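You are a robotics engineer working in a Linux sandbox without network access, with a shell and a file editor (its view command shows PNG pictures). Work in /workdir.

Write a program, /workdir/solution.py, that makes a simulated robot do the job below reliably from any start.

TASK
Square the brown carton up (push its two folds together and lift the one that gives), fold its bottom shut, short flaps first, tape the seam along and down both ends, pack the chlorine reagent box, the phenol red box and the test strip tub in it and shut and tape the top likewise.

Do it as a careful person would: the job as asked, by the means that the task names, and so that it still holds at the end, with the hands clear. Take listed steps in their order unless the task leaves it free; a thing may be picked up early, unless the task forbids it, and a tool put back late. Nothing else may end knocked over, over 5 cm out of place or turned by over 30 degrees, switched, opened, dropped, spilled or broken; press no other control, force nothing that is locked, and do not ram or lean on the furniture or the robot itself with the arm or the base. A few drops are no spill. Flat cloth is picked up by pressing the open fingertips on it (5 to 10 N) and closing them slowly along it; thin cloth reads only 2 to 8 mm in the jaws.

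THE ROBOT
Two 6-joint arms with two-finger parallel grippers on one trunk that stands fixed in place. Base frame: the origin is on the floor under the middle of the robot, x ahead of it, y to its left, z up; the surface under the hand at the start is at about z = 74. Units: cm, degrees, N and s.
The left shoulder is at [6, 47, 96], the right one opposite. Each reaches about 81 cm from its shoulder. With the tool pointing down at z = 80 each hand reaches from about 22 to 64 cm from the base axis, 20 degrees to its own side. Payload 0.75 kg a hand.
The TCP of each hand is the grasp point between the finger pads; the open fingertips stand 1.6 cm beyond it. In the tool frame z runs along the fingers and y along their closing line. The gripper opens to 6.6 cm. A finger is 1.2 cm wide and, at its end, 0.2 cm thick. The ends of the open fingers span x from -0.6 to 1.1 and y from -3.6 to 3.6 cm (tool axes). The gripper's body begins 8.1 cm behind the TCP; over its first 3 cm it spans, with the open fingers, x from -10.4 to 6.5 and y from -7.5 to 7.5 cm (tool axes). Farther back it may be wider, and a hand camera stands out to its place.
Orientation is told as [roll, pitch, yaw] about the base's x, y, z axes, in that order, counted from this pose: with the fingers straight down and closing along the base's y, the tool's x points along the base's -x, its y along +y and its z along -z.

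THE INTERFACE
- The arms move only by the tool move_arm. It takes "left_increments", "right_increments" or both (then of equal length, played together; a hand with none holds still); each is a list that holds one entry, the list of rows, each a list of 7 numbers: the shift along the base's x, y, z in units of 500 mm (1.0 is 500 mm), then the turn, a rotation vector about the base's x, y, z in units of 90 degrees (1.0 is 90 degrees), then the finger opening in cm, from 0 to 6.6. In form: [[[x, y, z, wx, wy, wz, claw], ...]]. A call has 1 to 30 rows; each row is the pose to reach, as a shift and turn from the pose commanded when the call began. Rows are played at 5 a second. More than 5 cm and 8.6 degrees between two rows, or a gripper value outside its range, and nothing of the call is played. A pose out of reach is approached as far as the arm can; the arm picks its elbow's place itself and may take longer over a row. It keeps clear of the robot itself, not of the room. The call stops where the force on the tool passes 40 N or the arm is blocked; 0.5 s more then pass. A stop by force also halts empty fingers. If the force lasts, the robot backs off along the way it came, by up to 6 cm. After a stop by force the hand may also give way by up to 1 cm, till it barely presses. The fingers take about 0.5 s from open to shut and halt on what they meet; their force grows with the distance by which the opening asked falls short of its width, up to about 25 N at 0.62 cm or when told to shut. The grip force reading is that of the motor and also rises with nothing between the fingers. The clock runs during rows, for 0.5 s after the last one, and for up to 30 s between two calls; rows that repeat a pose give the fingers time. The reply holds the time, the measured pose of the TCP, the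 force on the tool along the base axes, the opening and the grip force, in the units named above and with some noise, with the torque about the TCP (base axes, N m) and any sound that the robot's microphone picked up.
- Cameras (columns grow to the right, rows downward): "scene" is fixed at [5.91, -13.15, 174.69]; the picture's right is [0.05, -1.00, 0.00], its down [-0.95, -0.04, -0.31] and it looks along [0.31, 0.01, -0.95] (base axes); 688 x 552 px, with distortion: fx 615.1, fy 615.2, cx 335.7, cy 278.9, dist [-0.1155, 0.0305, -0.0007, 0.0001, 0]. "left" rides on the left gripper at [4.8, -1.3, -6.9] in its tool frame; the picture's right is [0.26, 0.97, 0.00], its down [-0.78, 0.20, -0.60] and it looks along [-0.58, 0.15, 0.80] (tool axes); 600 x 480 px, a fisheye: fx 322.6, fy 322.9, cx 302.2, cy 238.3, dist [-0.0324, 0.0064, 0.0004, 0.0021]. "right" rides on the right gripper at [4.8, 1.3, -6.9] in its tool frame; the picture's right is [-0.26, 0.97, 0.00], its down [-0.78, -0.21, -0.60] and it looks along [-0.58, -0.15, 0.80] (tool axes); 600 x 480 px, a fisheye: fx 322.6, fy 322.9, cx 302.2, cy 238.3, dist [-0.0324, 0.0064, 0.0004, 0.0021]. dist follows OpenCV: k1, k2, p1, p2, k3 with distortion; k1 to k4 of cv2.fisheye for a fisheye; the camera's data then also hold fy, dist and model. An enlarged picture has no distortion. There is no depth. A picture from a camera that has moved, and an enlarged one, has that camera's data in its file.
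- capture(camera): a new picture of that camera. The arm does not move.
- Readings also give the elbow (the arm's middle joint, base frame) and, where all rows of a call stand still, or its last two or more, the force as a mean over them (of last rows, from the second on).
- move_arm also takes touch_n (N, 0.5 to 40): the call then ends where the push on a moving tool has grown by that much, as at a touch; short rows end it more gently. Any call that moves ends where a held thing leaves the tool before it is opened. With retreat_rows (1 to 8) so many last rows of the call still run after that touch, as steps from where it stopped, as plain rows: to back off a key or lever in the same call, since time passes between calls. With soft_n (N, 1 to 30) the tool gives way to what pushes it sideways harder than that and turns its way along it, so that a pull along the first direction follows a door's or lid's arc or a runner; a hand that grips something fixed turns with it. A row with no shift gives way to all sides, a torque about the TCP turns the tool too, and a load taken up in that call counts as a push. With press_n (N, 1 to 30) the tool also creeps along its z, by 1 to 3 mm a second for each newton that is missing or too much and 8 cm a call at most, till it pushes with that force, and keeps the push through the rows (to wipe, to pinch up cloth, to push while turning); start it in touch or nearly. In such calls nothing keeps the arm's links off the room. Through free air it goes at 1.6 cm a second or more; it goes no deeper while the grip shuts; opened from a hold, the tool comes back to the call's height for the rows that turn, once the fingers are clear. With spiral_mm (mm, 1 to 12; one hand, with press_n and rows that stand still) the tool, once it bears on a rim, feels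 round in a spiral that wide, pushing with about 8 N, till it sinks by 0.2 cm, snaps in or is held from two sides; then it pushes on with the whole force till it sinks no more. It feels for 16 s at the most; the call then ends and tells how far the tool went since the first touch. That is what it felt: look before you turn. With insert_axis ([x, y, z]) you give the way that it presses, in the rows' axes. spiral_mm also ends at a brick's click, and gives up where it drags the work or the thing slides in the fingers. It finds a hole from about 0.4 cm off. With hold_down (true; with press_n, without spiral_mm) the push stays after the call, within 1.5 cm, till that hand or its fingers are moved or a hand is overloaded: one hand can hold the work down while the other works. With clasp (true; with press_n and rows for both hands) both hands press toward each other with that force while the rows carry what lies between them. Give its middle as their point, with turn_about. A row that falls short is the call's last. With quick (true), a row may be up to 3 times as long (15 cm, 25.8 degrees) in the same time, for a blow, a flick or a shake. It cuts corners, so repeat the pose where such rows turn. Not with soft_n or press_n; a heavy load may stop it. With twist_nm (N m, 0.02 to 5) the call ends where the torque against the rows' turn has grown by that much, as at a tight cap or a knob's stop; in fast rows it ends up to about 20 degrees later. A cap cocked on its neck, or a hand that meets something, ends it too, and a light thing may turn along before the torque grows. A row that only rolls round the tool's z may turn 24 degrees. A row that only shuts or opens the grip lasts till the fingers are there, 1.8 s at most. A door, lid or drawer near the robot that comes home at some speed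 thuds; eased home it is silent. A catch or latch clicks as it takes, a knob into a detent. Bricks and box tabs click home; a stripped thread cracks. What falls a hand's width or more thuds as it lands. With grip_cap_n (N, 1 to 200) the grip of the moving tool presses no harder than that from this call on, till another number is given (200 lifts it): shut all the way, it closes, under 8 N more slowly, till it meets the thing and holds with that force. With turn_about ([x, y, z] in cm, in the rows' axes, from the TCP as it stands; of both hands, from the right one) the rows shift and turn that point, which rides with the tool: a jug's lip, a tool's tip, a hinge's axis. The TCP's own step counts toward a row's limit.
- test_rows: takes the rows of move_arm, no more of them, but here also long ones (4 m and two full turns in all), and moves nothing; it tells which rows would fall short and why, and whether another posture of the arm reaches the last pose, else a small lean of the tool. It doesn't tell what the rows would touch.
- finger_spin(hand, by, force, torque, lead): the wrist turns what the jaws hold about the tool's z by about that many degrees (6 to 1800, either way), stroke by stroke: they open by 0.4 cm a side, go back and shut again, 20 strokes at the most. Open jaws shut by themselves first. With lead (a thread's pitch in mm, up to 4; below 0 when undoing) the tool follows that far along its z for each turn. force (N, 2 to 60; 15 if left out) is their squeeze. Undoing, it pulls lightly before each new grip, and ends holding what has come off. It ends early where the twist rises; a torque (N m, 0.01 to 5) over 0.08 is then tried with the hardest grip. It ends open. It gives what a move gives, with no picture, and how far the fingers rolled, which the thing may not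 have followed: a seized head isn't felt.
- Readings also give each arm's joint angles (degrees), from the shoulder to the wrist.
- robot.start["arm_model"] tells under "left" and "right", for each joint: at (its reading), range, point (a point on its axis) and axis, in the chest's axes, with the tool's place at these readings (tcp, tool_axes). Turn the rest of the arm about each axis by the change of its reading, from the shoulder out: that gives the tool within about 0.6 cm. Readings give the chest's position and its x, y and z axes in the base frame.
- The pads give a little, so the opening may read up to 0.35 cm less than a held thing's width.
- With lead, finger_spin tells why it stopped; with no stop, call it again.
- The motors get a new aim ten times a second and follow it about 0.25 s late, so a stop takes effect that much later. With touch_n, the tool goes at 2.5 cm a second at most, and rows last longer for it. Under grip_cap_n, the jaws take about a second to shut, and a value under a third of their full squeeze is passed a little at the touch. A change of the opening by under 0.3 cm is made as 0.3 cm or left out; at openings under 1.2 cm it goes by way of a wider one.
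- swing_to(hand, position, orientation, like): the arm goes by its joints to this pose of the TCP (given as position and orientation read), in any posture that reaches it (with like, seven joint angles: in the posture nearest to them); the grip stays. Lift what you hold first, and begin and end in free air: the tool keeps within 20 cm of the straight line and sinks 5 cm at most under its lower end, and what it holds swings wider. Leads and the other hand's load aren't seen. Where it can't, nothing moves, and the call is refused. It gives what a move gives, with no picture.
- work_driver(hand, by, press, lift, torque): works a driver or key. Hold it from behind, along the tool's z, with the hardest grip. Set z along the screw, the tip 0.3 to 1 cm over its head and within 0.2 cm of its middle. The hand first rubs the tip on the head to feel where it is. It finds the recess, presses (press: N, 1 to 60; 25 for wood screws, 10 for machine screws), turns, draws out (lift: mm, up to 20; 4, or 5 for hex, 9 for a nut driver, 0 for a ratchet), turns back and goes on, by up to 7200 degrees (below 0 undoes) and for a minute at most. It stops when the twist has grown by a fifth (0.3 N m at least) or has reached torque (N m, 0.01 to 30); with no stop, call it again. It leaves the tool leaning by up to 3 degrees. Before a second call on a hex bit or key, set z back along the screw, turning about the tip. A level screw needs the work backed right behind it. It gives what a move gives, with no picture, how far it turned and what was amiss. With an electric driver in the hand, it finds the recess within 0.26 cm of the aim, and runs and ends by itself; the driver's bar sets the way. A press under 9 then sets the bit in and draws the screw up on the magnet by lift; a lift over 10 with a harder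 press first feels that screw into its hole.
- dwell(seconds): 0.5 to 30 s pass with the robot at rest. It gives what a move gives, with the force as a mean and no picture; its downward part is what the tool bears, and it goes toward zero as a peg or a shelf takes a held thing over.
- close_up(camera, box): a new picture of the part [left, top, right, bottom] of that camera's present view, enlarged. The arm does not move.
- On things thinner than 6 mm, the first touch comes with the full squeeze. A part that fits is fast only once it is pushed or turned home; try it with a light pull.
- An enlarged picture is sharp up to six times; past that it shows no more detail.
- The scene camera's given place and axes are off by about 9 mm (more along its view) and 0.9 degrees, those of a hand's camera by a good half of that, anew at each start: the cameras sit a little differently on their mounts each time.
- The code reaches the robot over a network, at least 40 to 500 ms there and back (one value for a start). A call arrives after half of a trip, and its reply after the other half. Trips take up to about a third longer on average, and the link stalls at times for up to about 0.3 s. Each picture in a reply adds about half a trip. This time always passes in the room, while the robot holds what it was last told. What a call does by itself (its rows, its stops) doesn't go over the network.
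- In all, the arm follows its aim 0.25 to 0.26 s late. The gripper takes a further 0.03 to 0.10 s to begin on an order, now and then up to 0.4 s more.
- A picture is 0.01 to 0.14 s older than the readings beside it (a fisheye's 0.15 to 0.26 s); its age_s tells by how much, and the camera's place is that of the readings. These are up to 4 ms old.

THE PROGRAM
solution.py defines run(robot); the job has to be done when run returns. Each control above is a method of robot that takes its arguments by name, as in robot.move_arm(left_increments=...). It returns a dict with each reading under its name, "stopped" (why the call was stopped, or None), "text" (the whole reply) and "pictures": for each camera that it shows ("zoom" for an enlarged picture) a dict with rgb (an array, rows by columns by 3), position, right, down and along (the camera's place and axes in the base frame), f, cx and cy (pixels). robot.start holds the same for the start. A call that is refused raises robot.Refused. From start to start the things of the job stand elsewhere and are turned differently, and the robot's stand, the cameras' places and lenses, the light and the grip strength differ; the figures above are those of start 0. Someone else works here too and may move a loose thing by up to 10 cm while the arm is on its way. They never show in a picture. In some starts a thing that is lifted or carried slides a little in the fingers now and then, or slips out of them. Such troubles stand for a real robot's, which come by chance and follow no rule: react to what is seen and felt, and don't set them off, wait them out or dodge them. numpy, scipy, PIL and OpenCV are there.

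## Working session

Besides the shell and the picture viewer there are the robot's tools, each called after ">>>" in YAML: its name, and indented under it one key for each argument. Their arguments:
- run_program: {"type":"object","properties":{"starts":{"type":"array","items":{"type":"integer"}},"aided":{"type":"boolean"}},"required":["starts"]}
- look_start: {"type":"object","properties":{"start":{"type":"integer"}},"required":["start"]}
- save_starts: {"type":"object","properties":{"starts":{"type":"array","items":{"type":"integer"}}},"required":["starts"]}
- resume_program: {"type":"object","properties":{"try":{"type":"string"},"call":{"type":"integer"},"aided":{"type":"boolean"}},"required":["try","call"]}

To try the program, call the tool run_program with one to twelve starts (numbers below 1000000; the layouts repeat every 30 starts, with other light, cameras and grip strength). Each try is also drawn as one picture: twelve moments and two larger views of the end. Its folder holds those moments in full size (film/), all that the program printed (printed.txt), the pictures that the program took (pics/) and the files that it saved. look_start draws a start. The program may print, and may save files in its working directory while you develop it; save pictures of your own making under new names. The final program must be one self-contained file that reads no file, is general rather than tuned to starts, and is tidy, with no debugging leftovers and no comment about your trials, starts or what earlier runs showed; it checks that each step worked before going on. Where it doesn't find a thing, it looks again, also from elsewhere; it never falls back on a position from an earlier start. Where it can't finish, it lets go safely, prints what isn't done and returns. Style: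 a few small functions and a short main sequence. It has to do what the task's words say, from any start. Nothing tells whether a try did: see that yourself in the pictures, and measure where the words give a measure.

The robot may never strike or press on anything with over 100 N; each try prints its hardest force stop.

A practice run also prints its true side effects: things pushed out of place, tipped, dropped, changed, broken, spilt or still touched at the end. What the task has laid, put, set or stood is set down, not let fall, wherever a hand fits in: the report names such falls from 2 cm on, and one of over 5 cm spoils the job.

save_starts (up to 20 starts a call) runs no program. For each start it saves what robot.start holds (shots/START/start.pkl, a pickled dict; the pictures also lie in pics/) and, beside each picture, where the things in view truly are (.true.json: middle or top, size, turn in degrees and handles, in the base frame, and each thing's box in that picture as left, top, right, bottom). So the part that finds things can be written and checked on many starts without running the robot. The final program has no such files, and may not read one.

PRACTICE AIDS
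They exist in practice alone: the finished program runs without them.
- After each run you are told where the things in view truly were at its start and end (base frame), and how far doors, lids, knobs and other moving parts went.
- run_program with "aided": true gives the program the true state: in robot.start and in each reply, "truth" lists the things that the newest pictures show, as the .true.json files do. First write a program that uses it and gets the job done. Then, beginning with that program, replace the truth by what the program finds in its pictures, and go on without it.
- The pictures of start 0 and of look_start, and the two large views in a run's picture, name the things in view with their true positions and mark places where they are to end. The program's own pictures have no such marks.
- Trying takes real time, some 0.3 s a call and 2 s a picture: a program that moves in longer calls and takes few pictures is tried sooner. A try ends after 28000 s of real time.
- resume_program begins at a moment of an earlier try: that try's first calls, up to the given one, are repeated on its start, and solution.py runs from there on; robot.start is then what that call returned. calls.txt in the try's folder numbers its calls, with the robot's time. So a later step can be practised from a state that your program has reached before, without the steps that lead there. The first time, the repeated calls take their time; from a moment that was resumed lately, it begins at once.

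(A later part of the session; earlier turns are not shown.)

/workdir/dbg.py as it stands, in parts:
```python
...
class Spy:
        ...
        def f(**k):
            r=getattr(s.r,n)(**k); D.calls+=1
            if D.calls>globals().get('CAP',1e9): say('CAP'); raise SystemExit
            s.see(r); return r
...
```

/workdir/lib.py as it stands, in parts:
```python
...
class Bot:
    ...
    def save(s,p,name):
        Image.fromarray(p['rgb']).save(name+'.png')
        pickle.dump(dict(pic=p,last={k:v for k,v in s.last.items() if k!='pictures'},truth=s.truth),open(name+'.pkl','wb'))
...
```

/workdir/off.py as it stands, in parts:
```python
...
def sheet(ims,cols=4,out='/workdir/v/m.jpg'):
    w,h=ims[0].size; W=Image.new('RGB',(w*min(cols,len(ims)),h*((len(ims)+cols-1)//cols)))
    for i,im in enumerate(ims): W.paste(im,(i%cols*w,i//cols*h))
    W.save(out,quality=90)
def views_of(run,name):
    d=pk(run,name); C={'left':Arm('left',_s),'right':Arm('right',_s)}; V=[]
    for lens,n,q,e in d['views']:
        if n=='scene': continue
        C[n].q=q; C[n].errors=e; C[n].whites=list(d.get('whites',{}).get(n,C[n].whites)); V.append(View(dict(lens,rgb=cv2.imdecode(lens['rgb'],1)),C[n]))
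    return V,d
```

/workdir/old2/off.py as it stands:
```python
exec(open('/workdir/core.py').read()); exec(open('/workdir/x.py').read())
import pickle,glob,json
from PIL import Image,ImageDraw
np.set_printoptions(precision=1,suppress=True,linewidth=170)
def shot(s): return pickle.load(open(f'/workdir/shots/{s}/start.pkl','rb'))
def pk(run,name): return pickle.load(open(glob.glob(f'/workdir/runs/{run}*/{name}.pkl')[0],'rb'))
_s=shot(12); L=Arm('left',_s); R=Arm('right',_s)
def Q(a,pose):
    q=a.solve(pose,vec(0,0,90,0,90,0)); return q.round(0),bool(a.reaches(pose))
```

```bash
cd /workdir; cat dbg.py; cat mk.py; cat x1.py x10.py; cat off.py; cat tl
```

```text
# ---- dev harness
import pickle, base64, time, traceback, sys
from PIL import Image
np.set_printoptions(precision=2,suppress=True,linewidth=200)
class D: known={}; fresh=set(); base=0; calls=0; log={}; last=None; t=0; finds=0; heard=[]; shots=0
LOG=sys.stdout if 'dry' in __import__('os').getcwd() else open('log.txt','w')
def say(*a): print(f'[{D.base+D.calls}]',' '.join(' '.join(str(x) for x in a).split()).replace('[ ','[').replace('. ',' ').replace('.]',']').replace(' ]',']'),file=LOG,flush=True)
class Spy:
    def __init__(s,r): s.r=r; s.start=r.start; s.Refused=r.Refused; s.see(r.start)
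    def see(s,r):
        if 'truth' in r: D.known.update({t['name']:t for t in r['truth']}); D.fresh={t['name'] for t in r['truth']}
        if 'left_position' in r: D.last={k:v for k,v in r.items() if k!='pictures'}
        h=[l[7:] for l in r.get('text','').split('\n') if l.startswith('heard')]; D.heard+=h
        if r.get('stopped'): say('STOP',r['stopped'][:130])
        elif ' short' in r.get('text',''): say('TEXT',[l[:200] for l in r['text'].split('\n') if 'short' in l])
    def __getattr__(s,n):
        def f(**k):
            r=getattr(s.r,n)(**k); D.calls+=1
            if D.calls>globals().get('CAP',1e9): say('CAP'); raise SystemExit
            s.see(r); return r
        return f
def flaps():
    fl={}
    for n,t in D.known.items():
        n=n.split()
        if n[0]=='brown' and 'now' in t:
            k=''.join(w[0] for w in n[2:]); fl['W' if k[1]=='w' else k[:2]]=180-t['now'] if k=='bw' else t['now']
    return ' '.join(f'{k}={v:.0f}' for k,v in sorted(fl.items()) if abs(v)>0.7)
def true_x(th):
    t=D.known.get({'carton':'brown carton','tape gun':'blue tape gun'}.get(th.name,th.name))
    if not t: return None
    if th.name!='carton': return vec(*t['centre'][:2],t['yaw'])
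    if len(th.x)==4: return vec(*t['centre'][:2],t['yaw']+90)
    l,r=(D.known.get(f'brown carton {s} wall') for s in ('left','right'))
    if l and r:
        l,r=vec(*l['centre']),vec(*r['centre']); return vec(*(l+r)[:2]/2,th.x[2]+wrap(heading(l-r)-90-th.x[2],180))
def line(tag='',*arms):
    o=tag
    for a in arms: o+=f" {a.name[0].upper()}{a.pose[0].round(1)} e{a.error.round(1)} F{np.round(D.last[a.name+'_force'])}"+(f" w{a.width}" if a.grip<6.6 else '')
    t=D.known.get('brown carton'); h=D.heard[:]; D.heard.clear()
    say(o,f"C{t['centre']} y{t['yaw']:.0f} t{t['tilt']}" if t else '',flaps(),h or '')
def keep(file,views,**k):
    pickle.dump(dict(views=[(dict(v.lens,rgb=cv2.imencode('.jpg',v.lens['rgb'],[1,95])[1]),v.arm.name,v.q,v.arm.errors) for v in views],whites={v.arm.name:v.arm.whites[:15] for v in views},known=D.known,**k),open(file+'.pkl','wb'))
_fit=fit
def fit(*a,**k):
    x,D.support=_fit(*a,**k)
    D.fitx=x; D.best=max(getattr(D,'best',0),D.support)
    if len(x)>20: say('calib',D.support.round(2),len(a[0]),'L',x[3:18].round(1),'R',x[18:].round(1)); keep('calib',a[0])
    return x,D.support
_find=Thing.find
def find(th,views,*a,**k):
    x0=th.x.copy(); n=f'f{D.base+D.calls:04d}'; keep(n,views,name=th.name,x=x0,hinge=getattr(th,'hinge',None)); D.best=0
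    try: r=_find(th,views,*a,**k)
    except Trouble: say('NOT FOUND',th.name,round(float(D.best),2),true_x(th)); raise
    t=true_x(th); d='?' if t is None else np.r_[th.x[:2]-t[:2],0 if 'tub' in th.name else wrap(th.x[2]-t[2])].round(1)
    if th.name=='carton' and t is not None: D.gauge=vec(*d[:2],0)
    say('find',th.name[:6],''.join(v.arm.name[0] for v in views),th.x.round(1),'err',d,f's{D.best:.2f} moved {r:.1f}',flaps() if th.name=='carton' else '',*[h for h in D.heard if '=' in h]); D.heard[:]=[h for h in D.heard if '=' not in h]; return r
Thing.find=find
_stayed=Thing.stayed
def stayed(th,views):
    keep(f'f{D.base+D.calls:04d}',views,name=th.name,x=th.x,hinge=getattr(th,'hinge',None)); r=_stayed(th,views)
    if not r or D.support<0.7: say('stayed',r,round(float(D.support),2),(D.fitx-th.x).round(1))
    return r
Thing.stayed=stayed
_recover=recover
def recover(rig):
    e=sys.exc_info()[1]; say('TROUBLE',e,[f.name for f in traceback.extract_tb(e.__traceback__)][1:4] if e else ''); line('',*rig.arms)
    if globals().get('STRICT'): raise SystemExit
    _recover(rig)
_play=Rig.play
def play(rig,tracks,*a,**k):
    for arm,rows in tracks.items():
        for q in rows:
            if (q<JOINT_RANGE[:,0]-3).any() or (q>JOINT_RANGE[:,1]+3).any(): say('RANGE',arm.name,q.round(0),[f.name for f in traceback.extract_stack()][-5:-1]); break
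    _play(rig,tracks,*a,**k); st=traceback.extract_stack(); fs=[f for f in st if f.name in TRACE]
    if fs and 'brown carton' in D.known and not any(f.name in ('withdraw','swing','settle','rise') for f in st):
        f=fs[-1]; c=D.things[0]; t=true_x(c); P=c.pose; o=f'{f.name[:6]}:{(f.line or "")[4:22]}|'
        for arm in tracks: o+=f" {arm.name[0].upper()}{((arm.pose[0]-P[0])@P[1]).round(2)} e{(arm.error@P[1]).round(1)} F{np.round(D.last[arm.name+'_force'])}"+(f" w{arm.width}" if arm.grip<6.6 else '')
        h=D.heard[:]; D.heard.clear(); tt=D.known['brown carton']
        say(o,'C',np.r_[((vec(*t[:2],74)-P[0])@P[1])[:2],wrap(t[2]-c.x[2])].round(1) if t is not None else '',f"z{tt['centre'][2]} t{tt['tilt']}",flaps(),h or '')
Rig.play=play; TRACE=()
def snap(rig,c,name=None,at=None,half=90):
    v=rig.look(c)[0]; p=v.lens
    if at is not None:
        u,w=v.project(vec(*at)); H,W=p['rgb'].shape[:2]; hv=half*H/W; u=np.clip(u,half,W-half); w=np.clip(w,hv,H-hv)
        p=rig.robot.close_up(camera=c.name,box=[int(u-half),int(w-hv),int(u+half),int(w+hv)])['pictures']['zoom']
    if name is None: name=f'a{D.shots:02d}'; D.shots+=1
    Image.fromarray(p['rgb']).save(name+'.png'); keep(name,[v]); return v
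def mark(rig,things,tag):
    st=([{k:v for k,v in o.__dict__.items() if k not in('model','robot','stand','left','right','arms')} for o in (rig.left,rig.right,rig,*things)],D.known,D.base+D.calls,D.last)
    D.log[tag]=pickle.dumps(st); pickle.dump(D.log,open('state.pkl','wb'))
def run(robot):
    st=pickle.loads(base64.b64decode(STATE)) if 'STATE' in globals() else None
    if 'STATES' in globals() and 'dry' not in __import__('os').getcwd():
        pics=robot.start.get('pictures',{}); S=[pickle.loads(base64.b64decode(s)) for s in STATES]
        def miss(s):
            if 'left_position' in robot.start: return abs(s[3]['clock']-robot.start['clock'])*0.01+norm(vec(*s[3]['left_position'])-robot.start['left_position'])+norm(vec(*s[3]['right_position'])-robot.start['right_position'])
            return abs(s[3]['clock']-robot.start['clock'])
        me=__import__('os').getcwd(); say('cwd',me,list(robot.start)[:6],robot.start.get('text','')[:200])
        k=[i for i,t in enumerate(TRIES) if me.endswith('start'+t.split('start')[-1])]
        st=S[k[0]] if k else min(S,key=miss)
    if st and 'left_position' not in robot.start: robot.start=dict(st[3],**robot.start)
    robot=Spy(robot); rig=Rig(robot); carton,items,gun=Carton(),contents(),Gun(); things=[carton,*items,gun]
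    if st:
        for o,d in zip((rig.left,rig.right,rig,*things),[d for d in st[0] if set(d)!={'errors'}]): o.__dict__.update(d)
        D.known,D.base=st[1],st[2]; carton.taped=getattr(carton,'taped',False); carton.passes=getattr(carton,'passes',0); rig.sounds=[]
        if len(carton.x)==7: carton.x=np.insert(carton.x,3,88); carton.spread=np.r_[carton.spread,12]
        if len(carton.x)>4: carton.model=standing(carton.hinge)
    D.rig,D.things=rig,things
    steps=work(rig,carton,items,gun)
    try:
        for i,(name,step,*args) in enumerate(steps):
            if i<FIRST: continue
            mark(rig,things,i); say(f'== {i} {name} t={D.last["clock"]:.0f}')
            if i>LAST: break
            attempt(rig,step,*args)
        else: mark(rig,things,len(steps)); say(f'== end t={D.last["clock"]:.0f}')
        if 'extra' in globals(): extra(rig,carton,items,gun)
    except Trouble as e: say('GAVE UP',e)
    except SystemExit: pass
    except Exception:
        if LOG is sys.stdout: raise
        say('CRASH',traceback.format_exc()[-900:]); print('crash')
def scene(rig,tag=None):
    p=rig.robot.capture(camera='scene')['pictures']['scene']
    Image.fromarray(p['rgb']).save(f's{D.shots:02d}.png'); D.shots+=1
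    if tag is not None: line(tag,*rig.arms)
def gtrue(rig,tag=''):
    """hold parameters from the truth"""
    arm=rig.right; g=D.known['blue tape gun']; p,R=arm.pose_at(arm.q); off=getattr(D,'gauge',ZERO)
    c=R.T@(vec(*g['centre'])+off-p); h=R.T@(vec(*g['handles'][0])+off-p)
    F=D.things[0].facing(ZERO,np.eye(3)); d=unit(c-h); n=unit(np.cross(d,Y)); n=n if n[2]<0 else -n
    x=rot(n,-11)@d; y=np.cross(n,x); G=np.column_stack([x,y,n]); tcp=vec(0,0,2.9)-G.T@c
    say(tag,f"p{np.degrees(np.arcsin(G[2,0])):.0f} k{-np.degrees(np.arcsin(G[1,0])):.0f}",(tcp-GRASP).round(1),'ro',((p+R@(c+G@(ROLLER-Z*2.9))-F[0])@F[1]).round(1),f"w{arm.width}",'' if 'blue tape gun' in D.fresh else 'STALE',D.heard[:] or ''); D.heard.clear()
    return tcp,G.T
_filled=filled
def filled(rig,carton):
    _l=rig.look; vs=[]; rig.look=lambda *a: vs.extend(_l(*a)) or vs
    a=_filled(rig,carton); del rig.look; keep(f'fill{D.base+D.calls:04d}',vs,x=carton.x); t=true_x(carton); o=''
    if t is not None:
        T=on_table(*t[:2],wrap(t[2],90))
        for it in D.things[1:4]:
            k=D.known[it.name]; p=(vec(*k['centre'])-T[0])@T[1]
            if norm(p[:2])<13: o+=f" {it.name[:2]}{p.round(1)}y{wrap(k['yaw']-t[2],180):.0f}t{k['tilt']}"
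    say('filled',a,o); return a
_bear=Rig.bear
def bear(rig,arm,force,most):
    _bear(rig,arm,force,most); f=traceback.extract_stack()[-2].name
    if f in('take_gun','loosen','stop_left_fold','drag'): D.heard.append(f'{f[:4]}{arm.name[0]}={arm.pose[0][2]-74:.2f}')
Rig.bear=bear
#!/usr/bin/env python3
"""mk.py [-r TRY STEP] [-l LAST] [-s] [extra.py]"""
import sys,pickle,base64,glob,subprocess
a=sys.argv[1:]; tail='FIRST,LAST=0,99\n'; first=0; last=99; st=''; ex=''; dry=[]
while a:
    k=a.pop(0)
    if k=='-r':
        d=glob.glob(f'/workdir/runs/{a.pop(0)}*')[0]; tag=a.pop(0); tag=int(tag) if tag.isdigit() else tag; b=pickle.load(open(d+'/state.pkl','rb'))[tag]
        first=tag if isinstance(tag,int) else 99; st+='STATE=%r\n'%base64.b64encode(b); print('resume',d.split('/')[-1],'call',pickle.loads(b)[2]); dry=[d.split('start')[-1]]
    elif k=='-R':
        first=int(a.pop(0)); S=[]
        T=a.pop(0).split(','); st+='TRIES=%r\n'%T
        for t in T:
            d=glob.glob(f'/workdir/runs/{t}')[0]; b=pickle.load(open(d+'/state.pkl','rb'))[first]; S.append(base64.b64encode(b)); print('resume',t,'call',pickle.loads(b)[2]); dry=[d.split('start')[-1]]
        st+='STATES=%r\nSTATE=STATES[-1]\n'%S
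    elif k=='-l': last=int(a.pop(0))
    elif k=='-t': st+='TRACE=%r\n'%a.pop(0).split(',')
    elif k=='-c': st+='CAP=%d\n'%int(a.pop(0))
    elif k=='-s': st+='STRICT=1\n'
    else: ex+=open(k).read()
src=''.join(open('/workdir/'+f).read() for f in ('core.py','see.py','job.py','main.py','dbg.py'))+ex+f'FIRST,LAST={first},{last}\n'+st
open('/workdir/solution.py','w').write(src)
r=subprocess.run(['python3','/workdir/dry.py']+dry,capture_output=True,text=True); print(r.stdout[-1500:],r.stderr[-1200:])
_pl=Rig.play
def pl(rig,tracks,*a,**k):
    _pl(rig,tracks,*a,**k); st=traceback.extract_stack()
    fs=[f for f in st if f.name in ('roll_wall','tape_seam','flatten','clear_gun','tape_far_end','bring_gun','take_gun','lay_strip','lift_gun','return_gun')]
    if fs and not any(f.name in('settle','search','bear','recover','reach_for') for f in st) and 'blue tape gun' in D.known and rig.right in tracks and D.things[0].hinge:
        c=D.things[0]; F=c.facing(ZERO,np.eye(3)); o=f'{(fs[-1].line or "")[4:30]}|'; arm=rig.right
        o+=f" {((arm.pose[0]-F[0])@F[1]).round(1)} e{(arm.error@F[1]).round(1)}"
        gtrue(rig,o+f" T{D.last['right_ft_torque'][1]} F{norm(vec(*D.last['right_force'])):.0f} C{(true_x(c)-c.x[:3]+getattr(D,'gauge',0)).round(1)}")
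    fs=[f for f in st if f.name=='lower_in']
    if fs and not any(f.name in('settle','search','pick','swivel') for f in st) and 'brown carton' in D.known:
        c=D.things[0]; F=c.facing(ZERO,np.eye(3)); arm=rig.left; t=true_x(c); T=on_table(*t[:2],wrap(t[2],90))
        o=f'{(fs[-1].line or "")[4:26]}| {((arm.pose[0]-F[0])@F[1]+Z*c.hinge).round(1)} e{(arm.error@F[1]).round(1)} F{np.round(D.last["left_force"])} w{arm.width} C{(t-c.x[:3]).round(1)}'
        for it in D.things[1:4]:
            k=D.known[it.name]; p=(vec(*k['centre'])-T[0])@T[1]
            if norm(p[:2])<13: o+=f" {it.name[:2]}{p.round(1)}y{wrap(k['yaw']-t[2],180):.0f}t{k['tilt']}"
        say(o,flaps().replace('bb=90','').replace('fb=90','').replace('lb=90','').replace('rb=90',''),D.heard[:] or ''); D.heard.clear()


Rig.play=pl

def tape_shots(rig,carton):
    c=carton; top=c.facing(ZERO,np.eye(3)); left,right=rig.arms
    for arm,loc,f,i in ((right,(-11,0,-3),55,20),(right,(11,0,-3),-35,50),(left,(0,0,0),0,20)):
        t=point(top,loc)
        for d in (24,28,33):
            pose=aimed(arm,t,rot(Y,-f)@leaning(arm,i),d)
            if fits(arm,pose): rig.swing({arm:pose},hold=2); snap(rig,arm,at=t,half=170); withdraw(rig,arm); break

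_to=turn_over
def turn_over(rig,carton): tape_shots(rig,carton); _to(rig,carton)
def extra(rig,carton,items,gun): tape_shots(rig,carton)
exec(open('/workdir/core.py').read()); exec(open('/workdir/see.py').read())
import pickle,glob,json,time
from PIL import Image,ImageDraw
np.set_printoptions(precision=2,suppress=True,linewidth=170)
def shot(s): return pickle.load(open(f'/workdir/shots/{s}/start.pkl','rb'))
def pk(run,name): return pickle.load(open(glob.glob(f'/workdir/runs/{run}*/{name}.pkl')[0],'rb'))
def truth(s):
    k={}
    for f in glob.glob(f'/workdir/shots/{s}/pics/*.true.json'): k.update({t['name']:t for t in json.load(open(f))['things']})
    return k
_s=shot(12); L=Arm('left',_s); R=Arm('right',_s)
def Q(a,pose): return a.solve(pose).round(0),bool(a.reaches(pose))
def overlay(v,model,x,crop=True,size=500,reach=3):
    P=edge_points(model.shape(x)); i,n,w,_=v.match(model,P,reach); px=v.project(P).reshape(-1,2); p=px[i]
    lo=np.clip(px.min(0)-15,0,None) if crop else vec(0,0); hi=np.minimum(px.max(0)+15,v.hidden.shape[::-1]) if crop else vec(*v.hidden.shape[::-1])
    d=max(20,(hi-lo).max()); k=size/d; lo=lo.astype(int)
    im=Image.fromarray(v.lens['rgb']).transform((size,size),Image.AFFINE,(1/k,0,lo[0],0,1/k,lo[1]),Image.BICUBIC); D=ImageDraw.Draw(im)
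    for a,ww in zip(p,w):
        a=(a+.5-lo)*k; D.ellipse([a[0]-1.3,a[1]-1.3,a[0]+1.3,a[1]+1.3],fill=(0,255,0) if abs(ww)<2.5 else (255,0,0))
    return im
def sheet(ims,cols=4,out='/workdir/v/m.jpg'):
    w,h=ims[0].size; W=Image.new('RGB',(w*min(cols,len(ims)),h*((len(ims)+cols-1)//cols)))
    for i,im in enumerate(ims): W.paste(im,(i%cols*w,i//cols*h))
    W.save(out,quality=90)
def views_of(run,name):
    d=pk(run,name); C={'left':Arm('left',_s),'right':Arm('right',_s)}; V=[]
    for lens,n,q,e in d['views']:
        if n=='scene': continue
        C[n].q=q; C[n].errors=e; C[n].whites=list(d.get('whites',{}).get(n,C[n].whites)); V.append(View(dict(lens,rgb=cv2.imdecode(lens['rgb'],1)),C[n]))
    return V,d
#!/bin/bash
# tl RUN from to : compact gun trace
awk -F'[][]' -v a=$2 -v b=$3 '$2>=a&&$2<=b' runs/$1/log.txt | sed -E "s/ T[-0-9.]+//; s/\] [^|]*\|/]/; s/'//g; s/ \[[-0-9. ]+\] ro/ ro/" | cut -c1-${4:-135}
```

```bash
cd /workdir; cat runs/133_start51/log.txt | cut -c1-300; ls runs/133_start51 runs/133_start51/pics; cat runs/133_start51/calls.txt | cut -c1-200; python3 - <<'E'
from PIL import Image
import glob
fs=sorted(glob.glob('/workdir/runs/133_start51/pics/*.png'))
print(fs)
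ims=[Image.open(f).resize((600,480)) for f in fs]
W=Image.new('RGB',(1800,480*((len(ims)+2)//3)))
for i,im in enumerate(ims): W.paste(im,(i%3*600,i//3*480))
W.save('/workdir/v/m.jpg',quality=90)
E
```

```text
[0] == 0 find the carton t=0
[10] CRASH np.r_[guess[:3], np.zeros(30)], ~~~^^^^^^^^^^^^^^^^^^^^^^^^^^^^^^^^^^^^^^^^^^^^^^^^^^^^^^^^^^^^^^^^^ np.r_[5, 5, 8, ARM_ERRORS, ARM_ERRORS], (50, 40, 30, 30, 20, 20, 12, 12, 8, 5, 3, 3)) ^^^^^^^^^^^^^^^^^^^^^^^^^^^^^^^^^^^^^^^^^^^^^^^^^^^^^^^^^^^^^^^^^^^^^^^^^^^^^^^^^^^^^ File "solution.p
runs/133_start51:
calls.txt
film
film.png
log.txt
pics
printed.txt
solution.py
state.pkl

runs/133_start51/pics:
000_left.json
000_left.png
000_right.json
000_right.png
000_scene.json
000_scene.png
004_right.json
004_right.png
006_right.json
006_right.png
008_right.json
008_right.png
1 4.4 s move_arm
2 6.0 s move_arm
3 6.1 s capture
4 8.0 s move_arm
5 8.1 s capture
6 9.9 s move_arm
7 10.0 s capture
8 13.4 s move_arm
9 14.6 s move_arm
10 15.8 s move_arm
['/workdir/runs/133_start51/pics/000_left.png', '/workdir/runs/133_start51/pics/000_right.png', '/workdir/runs/133_start51/pics/000_scene.png', '/workdir/runs/133_start51/pics/004_right.png', '/workdir/runs/133_start51/pics/006_right.png', '/workdir/runs/133_start51/pics/008_right.png']
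```

```bash
cd /workdir; ./tl 133_start58 385 440 220; grep 'find tape' runs/133_start58/log.txt; grep -E 'TROUB|STOP|GAVE|== |CRASH' runs/133_start58/log.txt | cut -c1-220
```

```text
[385] [10.1 1 -3.2] e[-0.3 -0 -0.7] F20 C[-0.1 0.4 0.6] p47 k9 ro [13 0.8 -3.9] w2.41 [rip]
[386] [10 1.2 -0.4] e[-0.5 0.2 -0.4] F14 C[-0.1 0.4 0.6] p47 k8 ro [12.6 1.1 -1] w2.41 [rip, rip]
[387] [12.8 1.1 0] e[-0.2 0.1 0] F19 C[-0 0.5 0.6] p48 k1 ro [12.9 1 -0.8] w2.2
[388] [9.2 1.4 3.2] e[-0 0.1 -0.5] F18 C[0 0.5 0.6] p48 k0 ro [9.2 1.3 2.4] w2.2
[392] [1.6 1 2.6] e[0.6 -0.3 -0] F14 C[-0 0.5 0.6] p46 k-1 ro [1.3 0.2 1.9] w2.2 [rip, rip, rip]
[394] [-9.4 1.2 2.6] e[0.6 -0.1 0] F10 C[-0 0.5 0.6] p47 k-1 ro [-9.7 0.5 1.9] w2.2 [rip, rip, rip]
[399] [-11.5 1 2] e[0.1 -0.3 -0.6] F9 C[-0 0.5 0.6] p46 k-1 ro [-11.9 0 1.4] w2.2
[400] [-11.8 1.3 3.2] e[-0.2 0 -0] F12 C[-0 0.5 0.6] p46 k-1 ro [-12.2 0.4 2.5] w2.2
[401] [-14 1.4 2.3] e[-0.4 0.1 -0.3] F2 C[0 0.5 0.6] p46 k-1 ro [-14.1 0.3 1.6] w2.2
[402] [-14.1 1.4 -1.4] e[-0.2 0 -0.5] F1 C[0 0.5 0.6] p46 k-1 ro [-14.2 0.2 -2.2] w2.2
[403] [-11.9 1.5 -1] e[0.1 0.1 -0.1] F14 C[0 0.5 0.6] p45 k-6 ro [-13.1 -0 -2.8] w2.27 [rip]
[404] [-11.6 1.4 -3.8] e[0.3 -0 0.2] F5 C[0 0.5 0.6] p45 k-7 ro [-13.1 -0.2 -5.9] w2.3 [rip]
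[405] [-13.3 1.6 -4.1] e[-0.3 0.2 -0.1] F9 C[0 0.5 0.6] p45 k-6 ro [-14.6 0.1 -6.1] w2.3
[406] [-6.7 -17.9 5.7] e[-0.2 0.1 -0.3] F8 C[0 0.6 0.3] p48 k-6 ro [-8.6 -18.3 4.9] w2.3 [snap]
[408] [-7 -17.8 5.9] e[-0.5 0.2 -0.1] F8 C[-0 1 1.1] p47 k-6 ro [-8.7 -18.2 5.1] w2.3
[409] [10.4 -42 9.4] e[-0.1 0.2 0.1] F10 C[-0 1 1.1] p47 k-6 ro [-3.8 -39.7 -3.7] w2.3
[411] [10.3 -42 9.3] e[-0.1 0.2 -0] F8 C[-0 1 1.1] p47 k-6 ro [23.4 -48.5 -3.8] w2.3
[412] STOP stopped in row 4 (right hand): the held thing left the tool; the commanded pose is now the measured one
[413] [16.3 -38 4.1] e[0.3 0.1 1.2] F3 C[-0 1 1.1] p11 k-18 ro [14.2 -44.2 -10.7] w0.0
[414] [15.5 -38 -9.1] e[0.7 0.1 1.1] F3 C[-0 1 1.1] p2 k-15 ro [11.1 -43 -10.7] w0.0
[415] STOP stopped in row 6 (right hand): the force on the tool passed its limit at 44 N (the readings are from after the stop); the commande
[415] TROUBLE stopped in row 6 (right hand): the force on the tool passed its limit at 44 N (the readings are from after the stop); the commanded pose is now the measured one [tape, __exit__, wielding]
[415] L[42.2 5.9 99.3] e[0 0 0] F[-1 0 -1] w0.0 R[43.4 -46.5 81.9] e[0 0 0] F[2 0 5] w0.0 C[35.1, -13.0, 86.6] y-11 t90 W=89 bb=90 bt=2 fb=90 lb=90 rb=90
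[425] find carton lr [36.3 -5.9 78.7 89.5 88 88 90.3 89.7] err [-0.4 -0.4 -0.5] s0.85 moved 0.7 W=89 bb=90 bt=2 fb=90 lb=90 rb=90
[427] NOT FOUND tape gun 0.24 [29.5 -39.8 -21]
[429] NOT FOUND tape gun 0.47 [29.5 -39.8 -21]
[431] NOT FOUND tape gun 0.0 [29.5 -39.8 -21]
[433] NOT FOUND tape gun 0.34 [29.5 -39.8 -21]
[435] NOT FOUND tape gun 0.29 [29.5 -39.8 -21]
[437] NOT FOUND tape gun 0.25 [29.5 -39.8 -21]
[437] NOT FOUND tape gun 0.0 [29.5 -39.8 -21]
[439] NOT FOUND tape gun 0.04 [29.5 -39.8 -21]
[439] NOT FOUND tape gun 0.0 [29.5 -39.8 -21]
[439] NOT FOUND tape gun 0.0 [29.5 -39.8 -21]
[439] NOT FOUND tape gun 0.0 [29.5 -39.8 -21]
[439] NOT FOUND tape gun 0.0 [29.5 -39.8 -21]
[338] find tape g r [46.6 -45.6 -11.4] err [-0.9 -0.3 -0.4] s0.69 moved 65.2
[344] find tape g rrr [46.7 -45.7 -11.4] err [-0.8 -0.4 -0.4] s0.73 moved 0.1
[346] find tape g r [46.6 -45.7 -11.6] err [-0.9 -0.4 -0.6] s0.80 moved 0.1
[0] == 0 find the carton t=0
[50] == 1 set the items aside t=110
[128] == 2 slide the carton into place t=255
[166] == 3 square the carton up t=315
[250] STOP stopped in row 5 (right hand): the held thing left the tool; the commanded pose is now the measured one
[258] == 4 stand the carton bottom up t=480
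[281] == 5 fold the short bottom flaps t=523
[299] == 6 fold the long bottom flaps t=577
[332] == 7 tape the bottom t=658
[412] STOP stopped in row 4 (right hand): the held thing left the tool; the commanded pose is now the measured one
[415] STOP stopped in row 6 (right hand): the force on the tool passed its limit at 44 N (the readings are from after the stop); the commande
[415] TROUBLE stopped in row 6 (right hand): the force on the tool passed its limit at 44 N (the readings are from after the stop); the commanded pose is now the measured one ['tape', '__exit__', 'wielding']
[447] TROUBLE the tape gun is nowhere to be seen ['tape', '__enter__', 'wielding']
[479] TROUBLE the tape gun is nowhere to be seen ['tape', '__enter__', 'wielding']
[511] TROUBLE the tape gun is nowhere to be seen ['tape', '__enter__', 'wielding']
[543] TROUBLE the tape gun is nowhere to be seen ['tape', '__enter__', 'wielding']
[575] TROUBLE the tape gun is nowhere to be seen ['tape', '__enter__', 'wielding']
[581] GAVE UP the tape gun is nowhere to be seen
```

View /workdir/v/m.jpg

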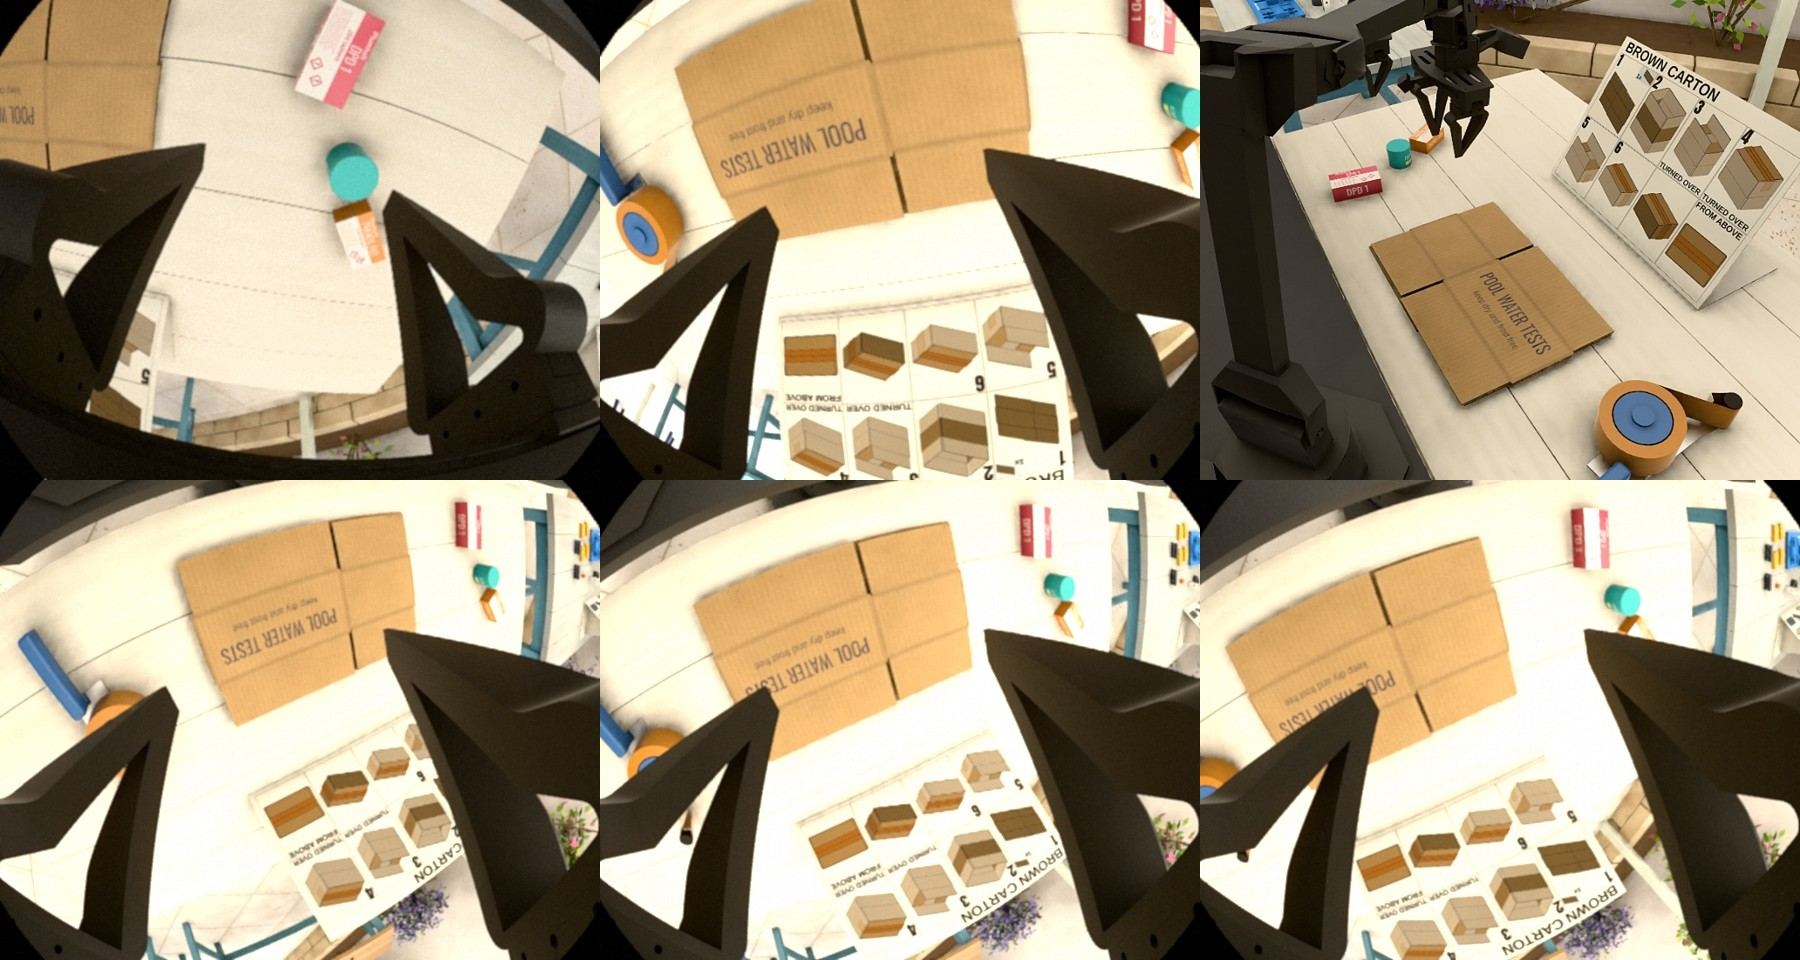

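```bash
cd /workdir; ls shots | sort -n | tr '\n' ' '; cat runs/133_start51/pics/004_right.json; ls runs/133_start58/film; ls runs/133_start58/pics | awk -F_ '$1>=415 && $1<=445' | grep png | tr '\n' ' '; cat runs/133_start58/printed.txt | head; python3 - <<'E'
from PIL import Image
import glob
fs=[f for f in sorted(glob.glob('/workdir/runs/133_start58/pics/*right.png')) if 420<=int(f.split('/')[-1].split('_')[0])<=445][:6]
print(fs)
ims=[Image.open(f).resize((600,480)) for f in fs]
W=Image.new('RGB',(1800,480*((len(ims)+2)//3)))
for i,im in enumerate(ims): W.paste(im,(i%3*600,i//3*480))
W.save('/workdir/v/m.jpg',quality=90)
E
```

```text
0 1 2 3 4 5 6 7 8 9 10 11 12 13 14 15 16 17 18 19 20 21 22 23 24 25 26 27 28 29 30 31 {"position": [24.8, -45.66, 115.99], "right": [0.2561, 0.8756, 0.4093], "down": [0.7746, -0.4392, 0.4552], "along": [0.5783, 0.2005, -0.7907], "f": 322.6, "cx": 302.2, "cy": 238.3, "fy": 322.9, "dist": [-0.0324, 0.0064, 0.0004, 0.0021], "model": "fisheye", "age_s": 0.242}00_0s.png
01_37s.png
02_80s.png
03_127s.png
04_185s.png
05_260s.png
06_368s.png
07_511s.png
08_725s.png
09_851s.png
10_999s.png
11_1117s.png
[]Traceback (most recent call last):
  File "<stdin>", line 8, in <module>
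    save_handler(self, fp, filename)
    ~~~~~~~~~~~~^^^^^^^^^^^^^^^^^^^^
    ImageFile._save(
    ~~~~~~~~~~~~~~~^
        im, fp, [ImageFile._Tile("jpeg", (0, 0) + im.size, 0, rawmode)], bufsize
        ^^^^^^^^^^^^^^^^^^^^^^^^^^^^^^^^^^^^^^^^^^^^^^^^^^^^^^^^^^^^^^^^^^^^^^^^
    )
    ^
    _encode_tile(im, fp, tile, bufsize, fh)
    ~~~~~~~~~~~~^^^^^^^^^^^^^^^^^^^^^^^^^^^
    encoder.setimage(im.im, extents)
    ~~~~~~~~~~~~~~~~^^^^^^^^^^^^^^^^
ValueError: cannot write empty image
```

View /workdir/v/m.jpg

```bash
cd /workdir; ls runs/133_start58 | tr '\n' ' ' | cut -c1-1500; python3 - <<'E'
from off import *
ims=[Image.open(f'/workdir/runs/133_start58/film/{n}').convert('RGB').resize((600,480)) for n in ('08_725s.png','09_851s.png','11_1117s.png')]
for n in ('f0427','f0429','f0433'):
    V,d=views_of('133_start58',n); ims.append(Image.fromarray(V[0].lens['rgb']))
print(d['known']['blue tape gun'])
sheet(ims,3)
E
```

```text
calib.pkl calls.txt f0052.pkl f0056.pkl f0058.pkl f0064.pkl f0066.pkl f0072.pkl f0075.pkl f0091.pkl f0094.pkl f0109.pkl f0112.pkl f0128.pkl f0132.pkl f0135.pkl f0147.pkl f0150.pkl f0166.pkl f0170.pkl f0174.pkl f0177.pkl f0212.pkl f0215.pkl f0235.pkl f0238.pkl f0258.pkl f0262.pkl f0266.pkl f0281.pkl f0285.pkl f0288.pkl f0299.pkl f0303.pkl f0306.pkl f0318.pkl f0321.pkl f0332.pkl f0336.pkl f0338.pkl f0344.pkl f0346.pkl f0361.pkl f0425.pkl f0427.pkl f0429.pkl f0431.pkl f0433.pkl f0435.pkl f0437.pkl f0439.pkl f0441.pkl f0443.pkl f0445.pkl f0447.pkl f0457.pkl f0459.pkl f0461.pkl f0463.pkl f0465.pkl f0467.pkl f0469.pkl f0471.pkl f0473.pkl f0475.pkl f0477.pkl f0479.pkl f0489.pkl f0491.pkl f0493.pkl f0495.pkl f0497.pkl f0499.pkl f0501.pkl f0503.pkl f0505.pkl f0507.pkl f0509.pkl f0511.pkl f0521.pkl f0523.pkl f0525.pkl f0527.pkl f0529.pkl f0531.pkl f0533.pkl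 f0535.pkl f0537.pkl f0539.pkl f0541.pkl f0543.pkl f0553.pkl f0555.pkl f0557.pkl f0559.pkl f0561.pkl f0563.pkl f0565.pkl f0567.pkl f0569.pkl f0571.pkl f0573.pkl f0575.pkl film film.png log.txt pics printed.txt solution.py state.pkl 
{'name': 'blue tape gun', 'centre': [29.5, -39.8, 78.9], 'size': [30.7, 12.5, 5.8], 'yaw': -21.0, 'tilt': 90, 'foot_top_z': [67.6, 90.3], 'handles': [[20.7, -36.5, 77.2]]}
```

View /workdir/v/m.jpg

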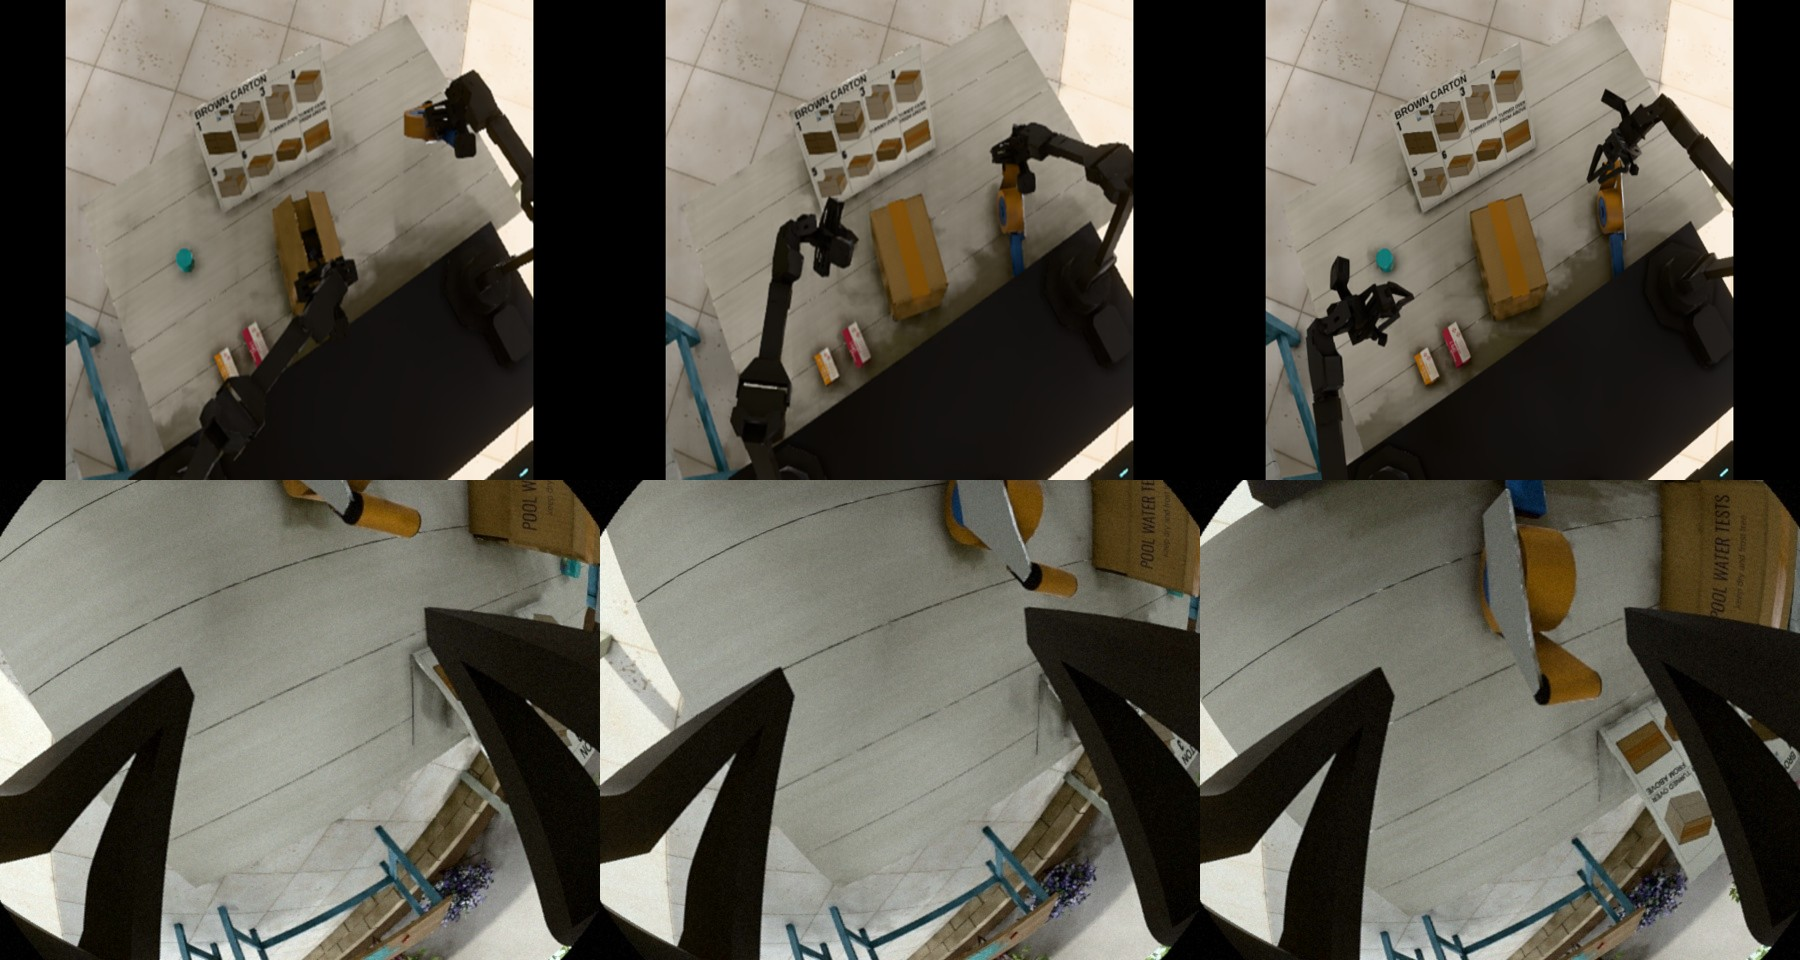

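```bash
cd /workdir; for r in $(ls runs | awk -F_ '$1>=100' | sort -n); do [ -f runs/$r/log.txt ] && awk -v r=$r '/== /{st=$3} /left the tool/{ if(st!=3) {print r, "step",st, $1, $6,$7,$8,$9; n=3} } n>0&&!/left the tool/{print "      ", substr($0,1,170); n--}' runs/$r/log.txt; done | cut -c1-190 | tail -120
```

```text
114_start16 step 7 [410] 14 (right hand): the
       [411] go(arm, over_home(gun.home| [12.4 -44.6 -9.4] e[0.4 0.1 0.7] T-0.2 F6 C[-0.2 0.7 0.8] p11 k-4 [1 1.5 5.9] ro [30.7 -45.2 -14.7] w0.0
       [412] go(arm, over_home(gun.home| [10.7 -44.9 -14.6] e[0.1 0.2 0.5] T0.29 F4 C[-0.2 0.7 0.8] p1 k-2 [-0.8 2.3 0.7] ro [30.9 -44.8 -14.7] w0.0
       [412] TROUBLE the tape gun is not in the hand ['tape', 'return_gun', 'check_held']
127_start0 step 14 [1151] 5 (right hand): the
       [1152] go(arm, over_home(gun.home| [20.5 -51.2 -2] e[0.5 -0.2 1.1] T-0.24 F7 C[-0.3 0.3 -0.2] p11 k6 [5.6 5.7 6.1] ro [36 -53.8 -7.4] w0.0
       [1153] STOP stopped in row 7 (right hand): the force on the tool passed its limit at 43 N (the readings are from after the stop); the commande
       [1153] TROUBLE stopped in row 7 (right hand): the force on the tool passed its limit at 43 N (the readings are from after the stop); the commanded pose is now the measure
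127_start16 step 14 [743] 6 (right hand): the
       [744] go(arm, over_home(start, 1| [16.4 -43.3 12.9] e[0.6 0 0.7] T-0.25 F6 C[-0 0 1.2] p21 k-1 [3.6 0.5 21] ro [31.9 -41.6 -7.5] w0.0
       [745] swing({arm: carried(arm, s| [14.1 -41.4 17.2] e[0.5 0 0.7] T-0.24 F7 C[-0 0 1.2] p1 k-6 [2 3 25.3] ro [31.9 -41.6 -7.5] w0.0
       [745] TROUBLE the tape gun is not in the hand ['tape', '__enter__', 'wielding']
127_start6 step 7 [361] 5 (right hand): the
       [362] go(arm, over_home(start, 1| [25 -59.5 6.4] e[0.7 -0.1 1.4] T-0.11 F5 C[0.1 0 -0.4] p21 k1 [3.2 -1.1 21.6] ro [39.1 -52.1 -14.5] w0.0
       [363] swing({arm: carried(arm, s| [10.5 -42.3 10.4] e[0.5 -0.2 1.1] T-0.05 F8 C[0.1 0 -0.4] p1 k-24 [1.7 21.3 26.2] ro [39.1 -52.1 -14.5] w0.0
       [363] TROUBLE the tape gun is not in the hand ['tape', '__enter__', 'wielding']
131_start6 step 7 [362] 5 (right hand): the
       [363] go(arm, over_home(start, 1| [25 -59.4 6.5] e[0.7 -0.1 1.5] T-0.14 F5 C[0.1 0 -0.4] p21 k1 [3 -1.3 21.7] ro [39.1 -51.7 -14.5] w0.0
       [364] swing({arm: carried(arm, s| [10.5 -42.3 10.5] e[0.5 -0.1 1.2] T-0.21 F8 C[0.1 0 -0.4] p2 k-24 [1.5 21 26.3] ro [39.1 -51.7 -14.5] w0.0
       [364] TROUBLE the tape gun is not in the hand ['tape', '__enter__', 'wielding']
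132_start11 step 1 [84] 1 (left hand): the
       [90] TROUBLE the chlorine reagent box is not in the hand ['clear_table', 'put', 'check_held']
       [90] L[56.2 25.9 79.8] e[0.2 -0.1 0.8] F[7 -3 -6] w0.0 R[30.1 -52.1 104.4] e[0.1 -0.1 0.4] F[-1 0 -0] C[46.5, -11.4, 74.2] y-99 t0 W=2
       [95] TEXT ['left hand out of reach, approached as far as the arm can: row 7 (row 7: the arm is stretched; short by 0.6 cm and 0.0 degrees)']
132_start17 step 9 [731] 4 (left hand): the
       [732] shift(arm, Z * 23)| [-9.9 17.3 27] e[0.2 -0.2 0.6] F[1 -1 -4] w0.32 C[0.4 -0.5 -0.1] W=89 bt=1
       [733] swing({arm: inside(0, | [0.2 -3.4 27.1] e[0.2 -0.1 0.3] F[-9 12 -4] w0.0 C[0.4 -0.5 -0.1] W=89 bt=1
       [733] TROUBLE the chlorine reagent box is not in the hand ['pack', 'lower_in', 'check_held']
133_start54 step 1 [80] 3 (left hand): the
       [85] TROUBLE the chlorine reagent box is not in the hand ['clear_table', 'put', 'check_held']
       [85] L[27 16.1 79] e[-0 0.1 0] F[4 -7 -4] w0.0 R[30.1 -52.1 104.3] e[0.1 -0.1 0.3] F[1 -1 0] C[38.1, -11.4, 74.2] y-87 t0 W=2
       [93] find chlori l [38.3 17.6 137.3] err [-0.1 0.7 1.3] s0.92 moved 0.2
133_start58 step 7 [412] 4 (right hand): the
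       [413] swing({arm: over_home(gun.| [16.3 -38 4.1] e[0.3 0.1 1.2] T0.26 F3 C[-0 1 1.1] p11 k-18 [20.8 4.6 14.7] ro [14.2 -44.2 -10.7] w0.0
       [414] go(arm, over_home(gun.home| [15.5 -38 -9.1] e[0.7 0.1 1.1] T-0.14 F3 C[-0 1 1.1] p2 k-15 [21.4 3.4 1.4] ro [11.1 -43 -10.7] w0.0
       [415] STOP stopped in row 6 (right hand): the force on the tool passed its limit at 44 N (the readings are from after the stop); the commande
```

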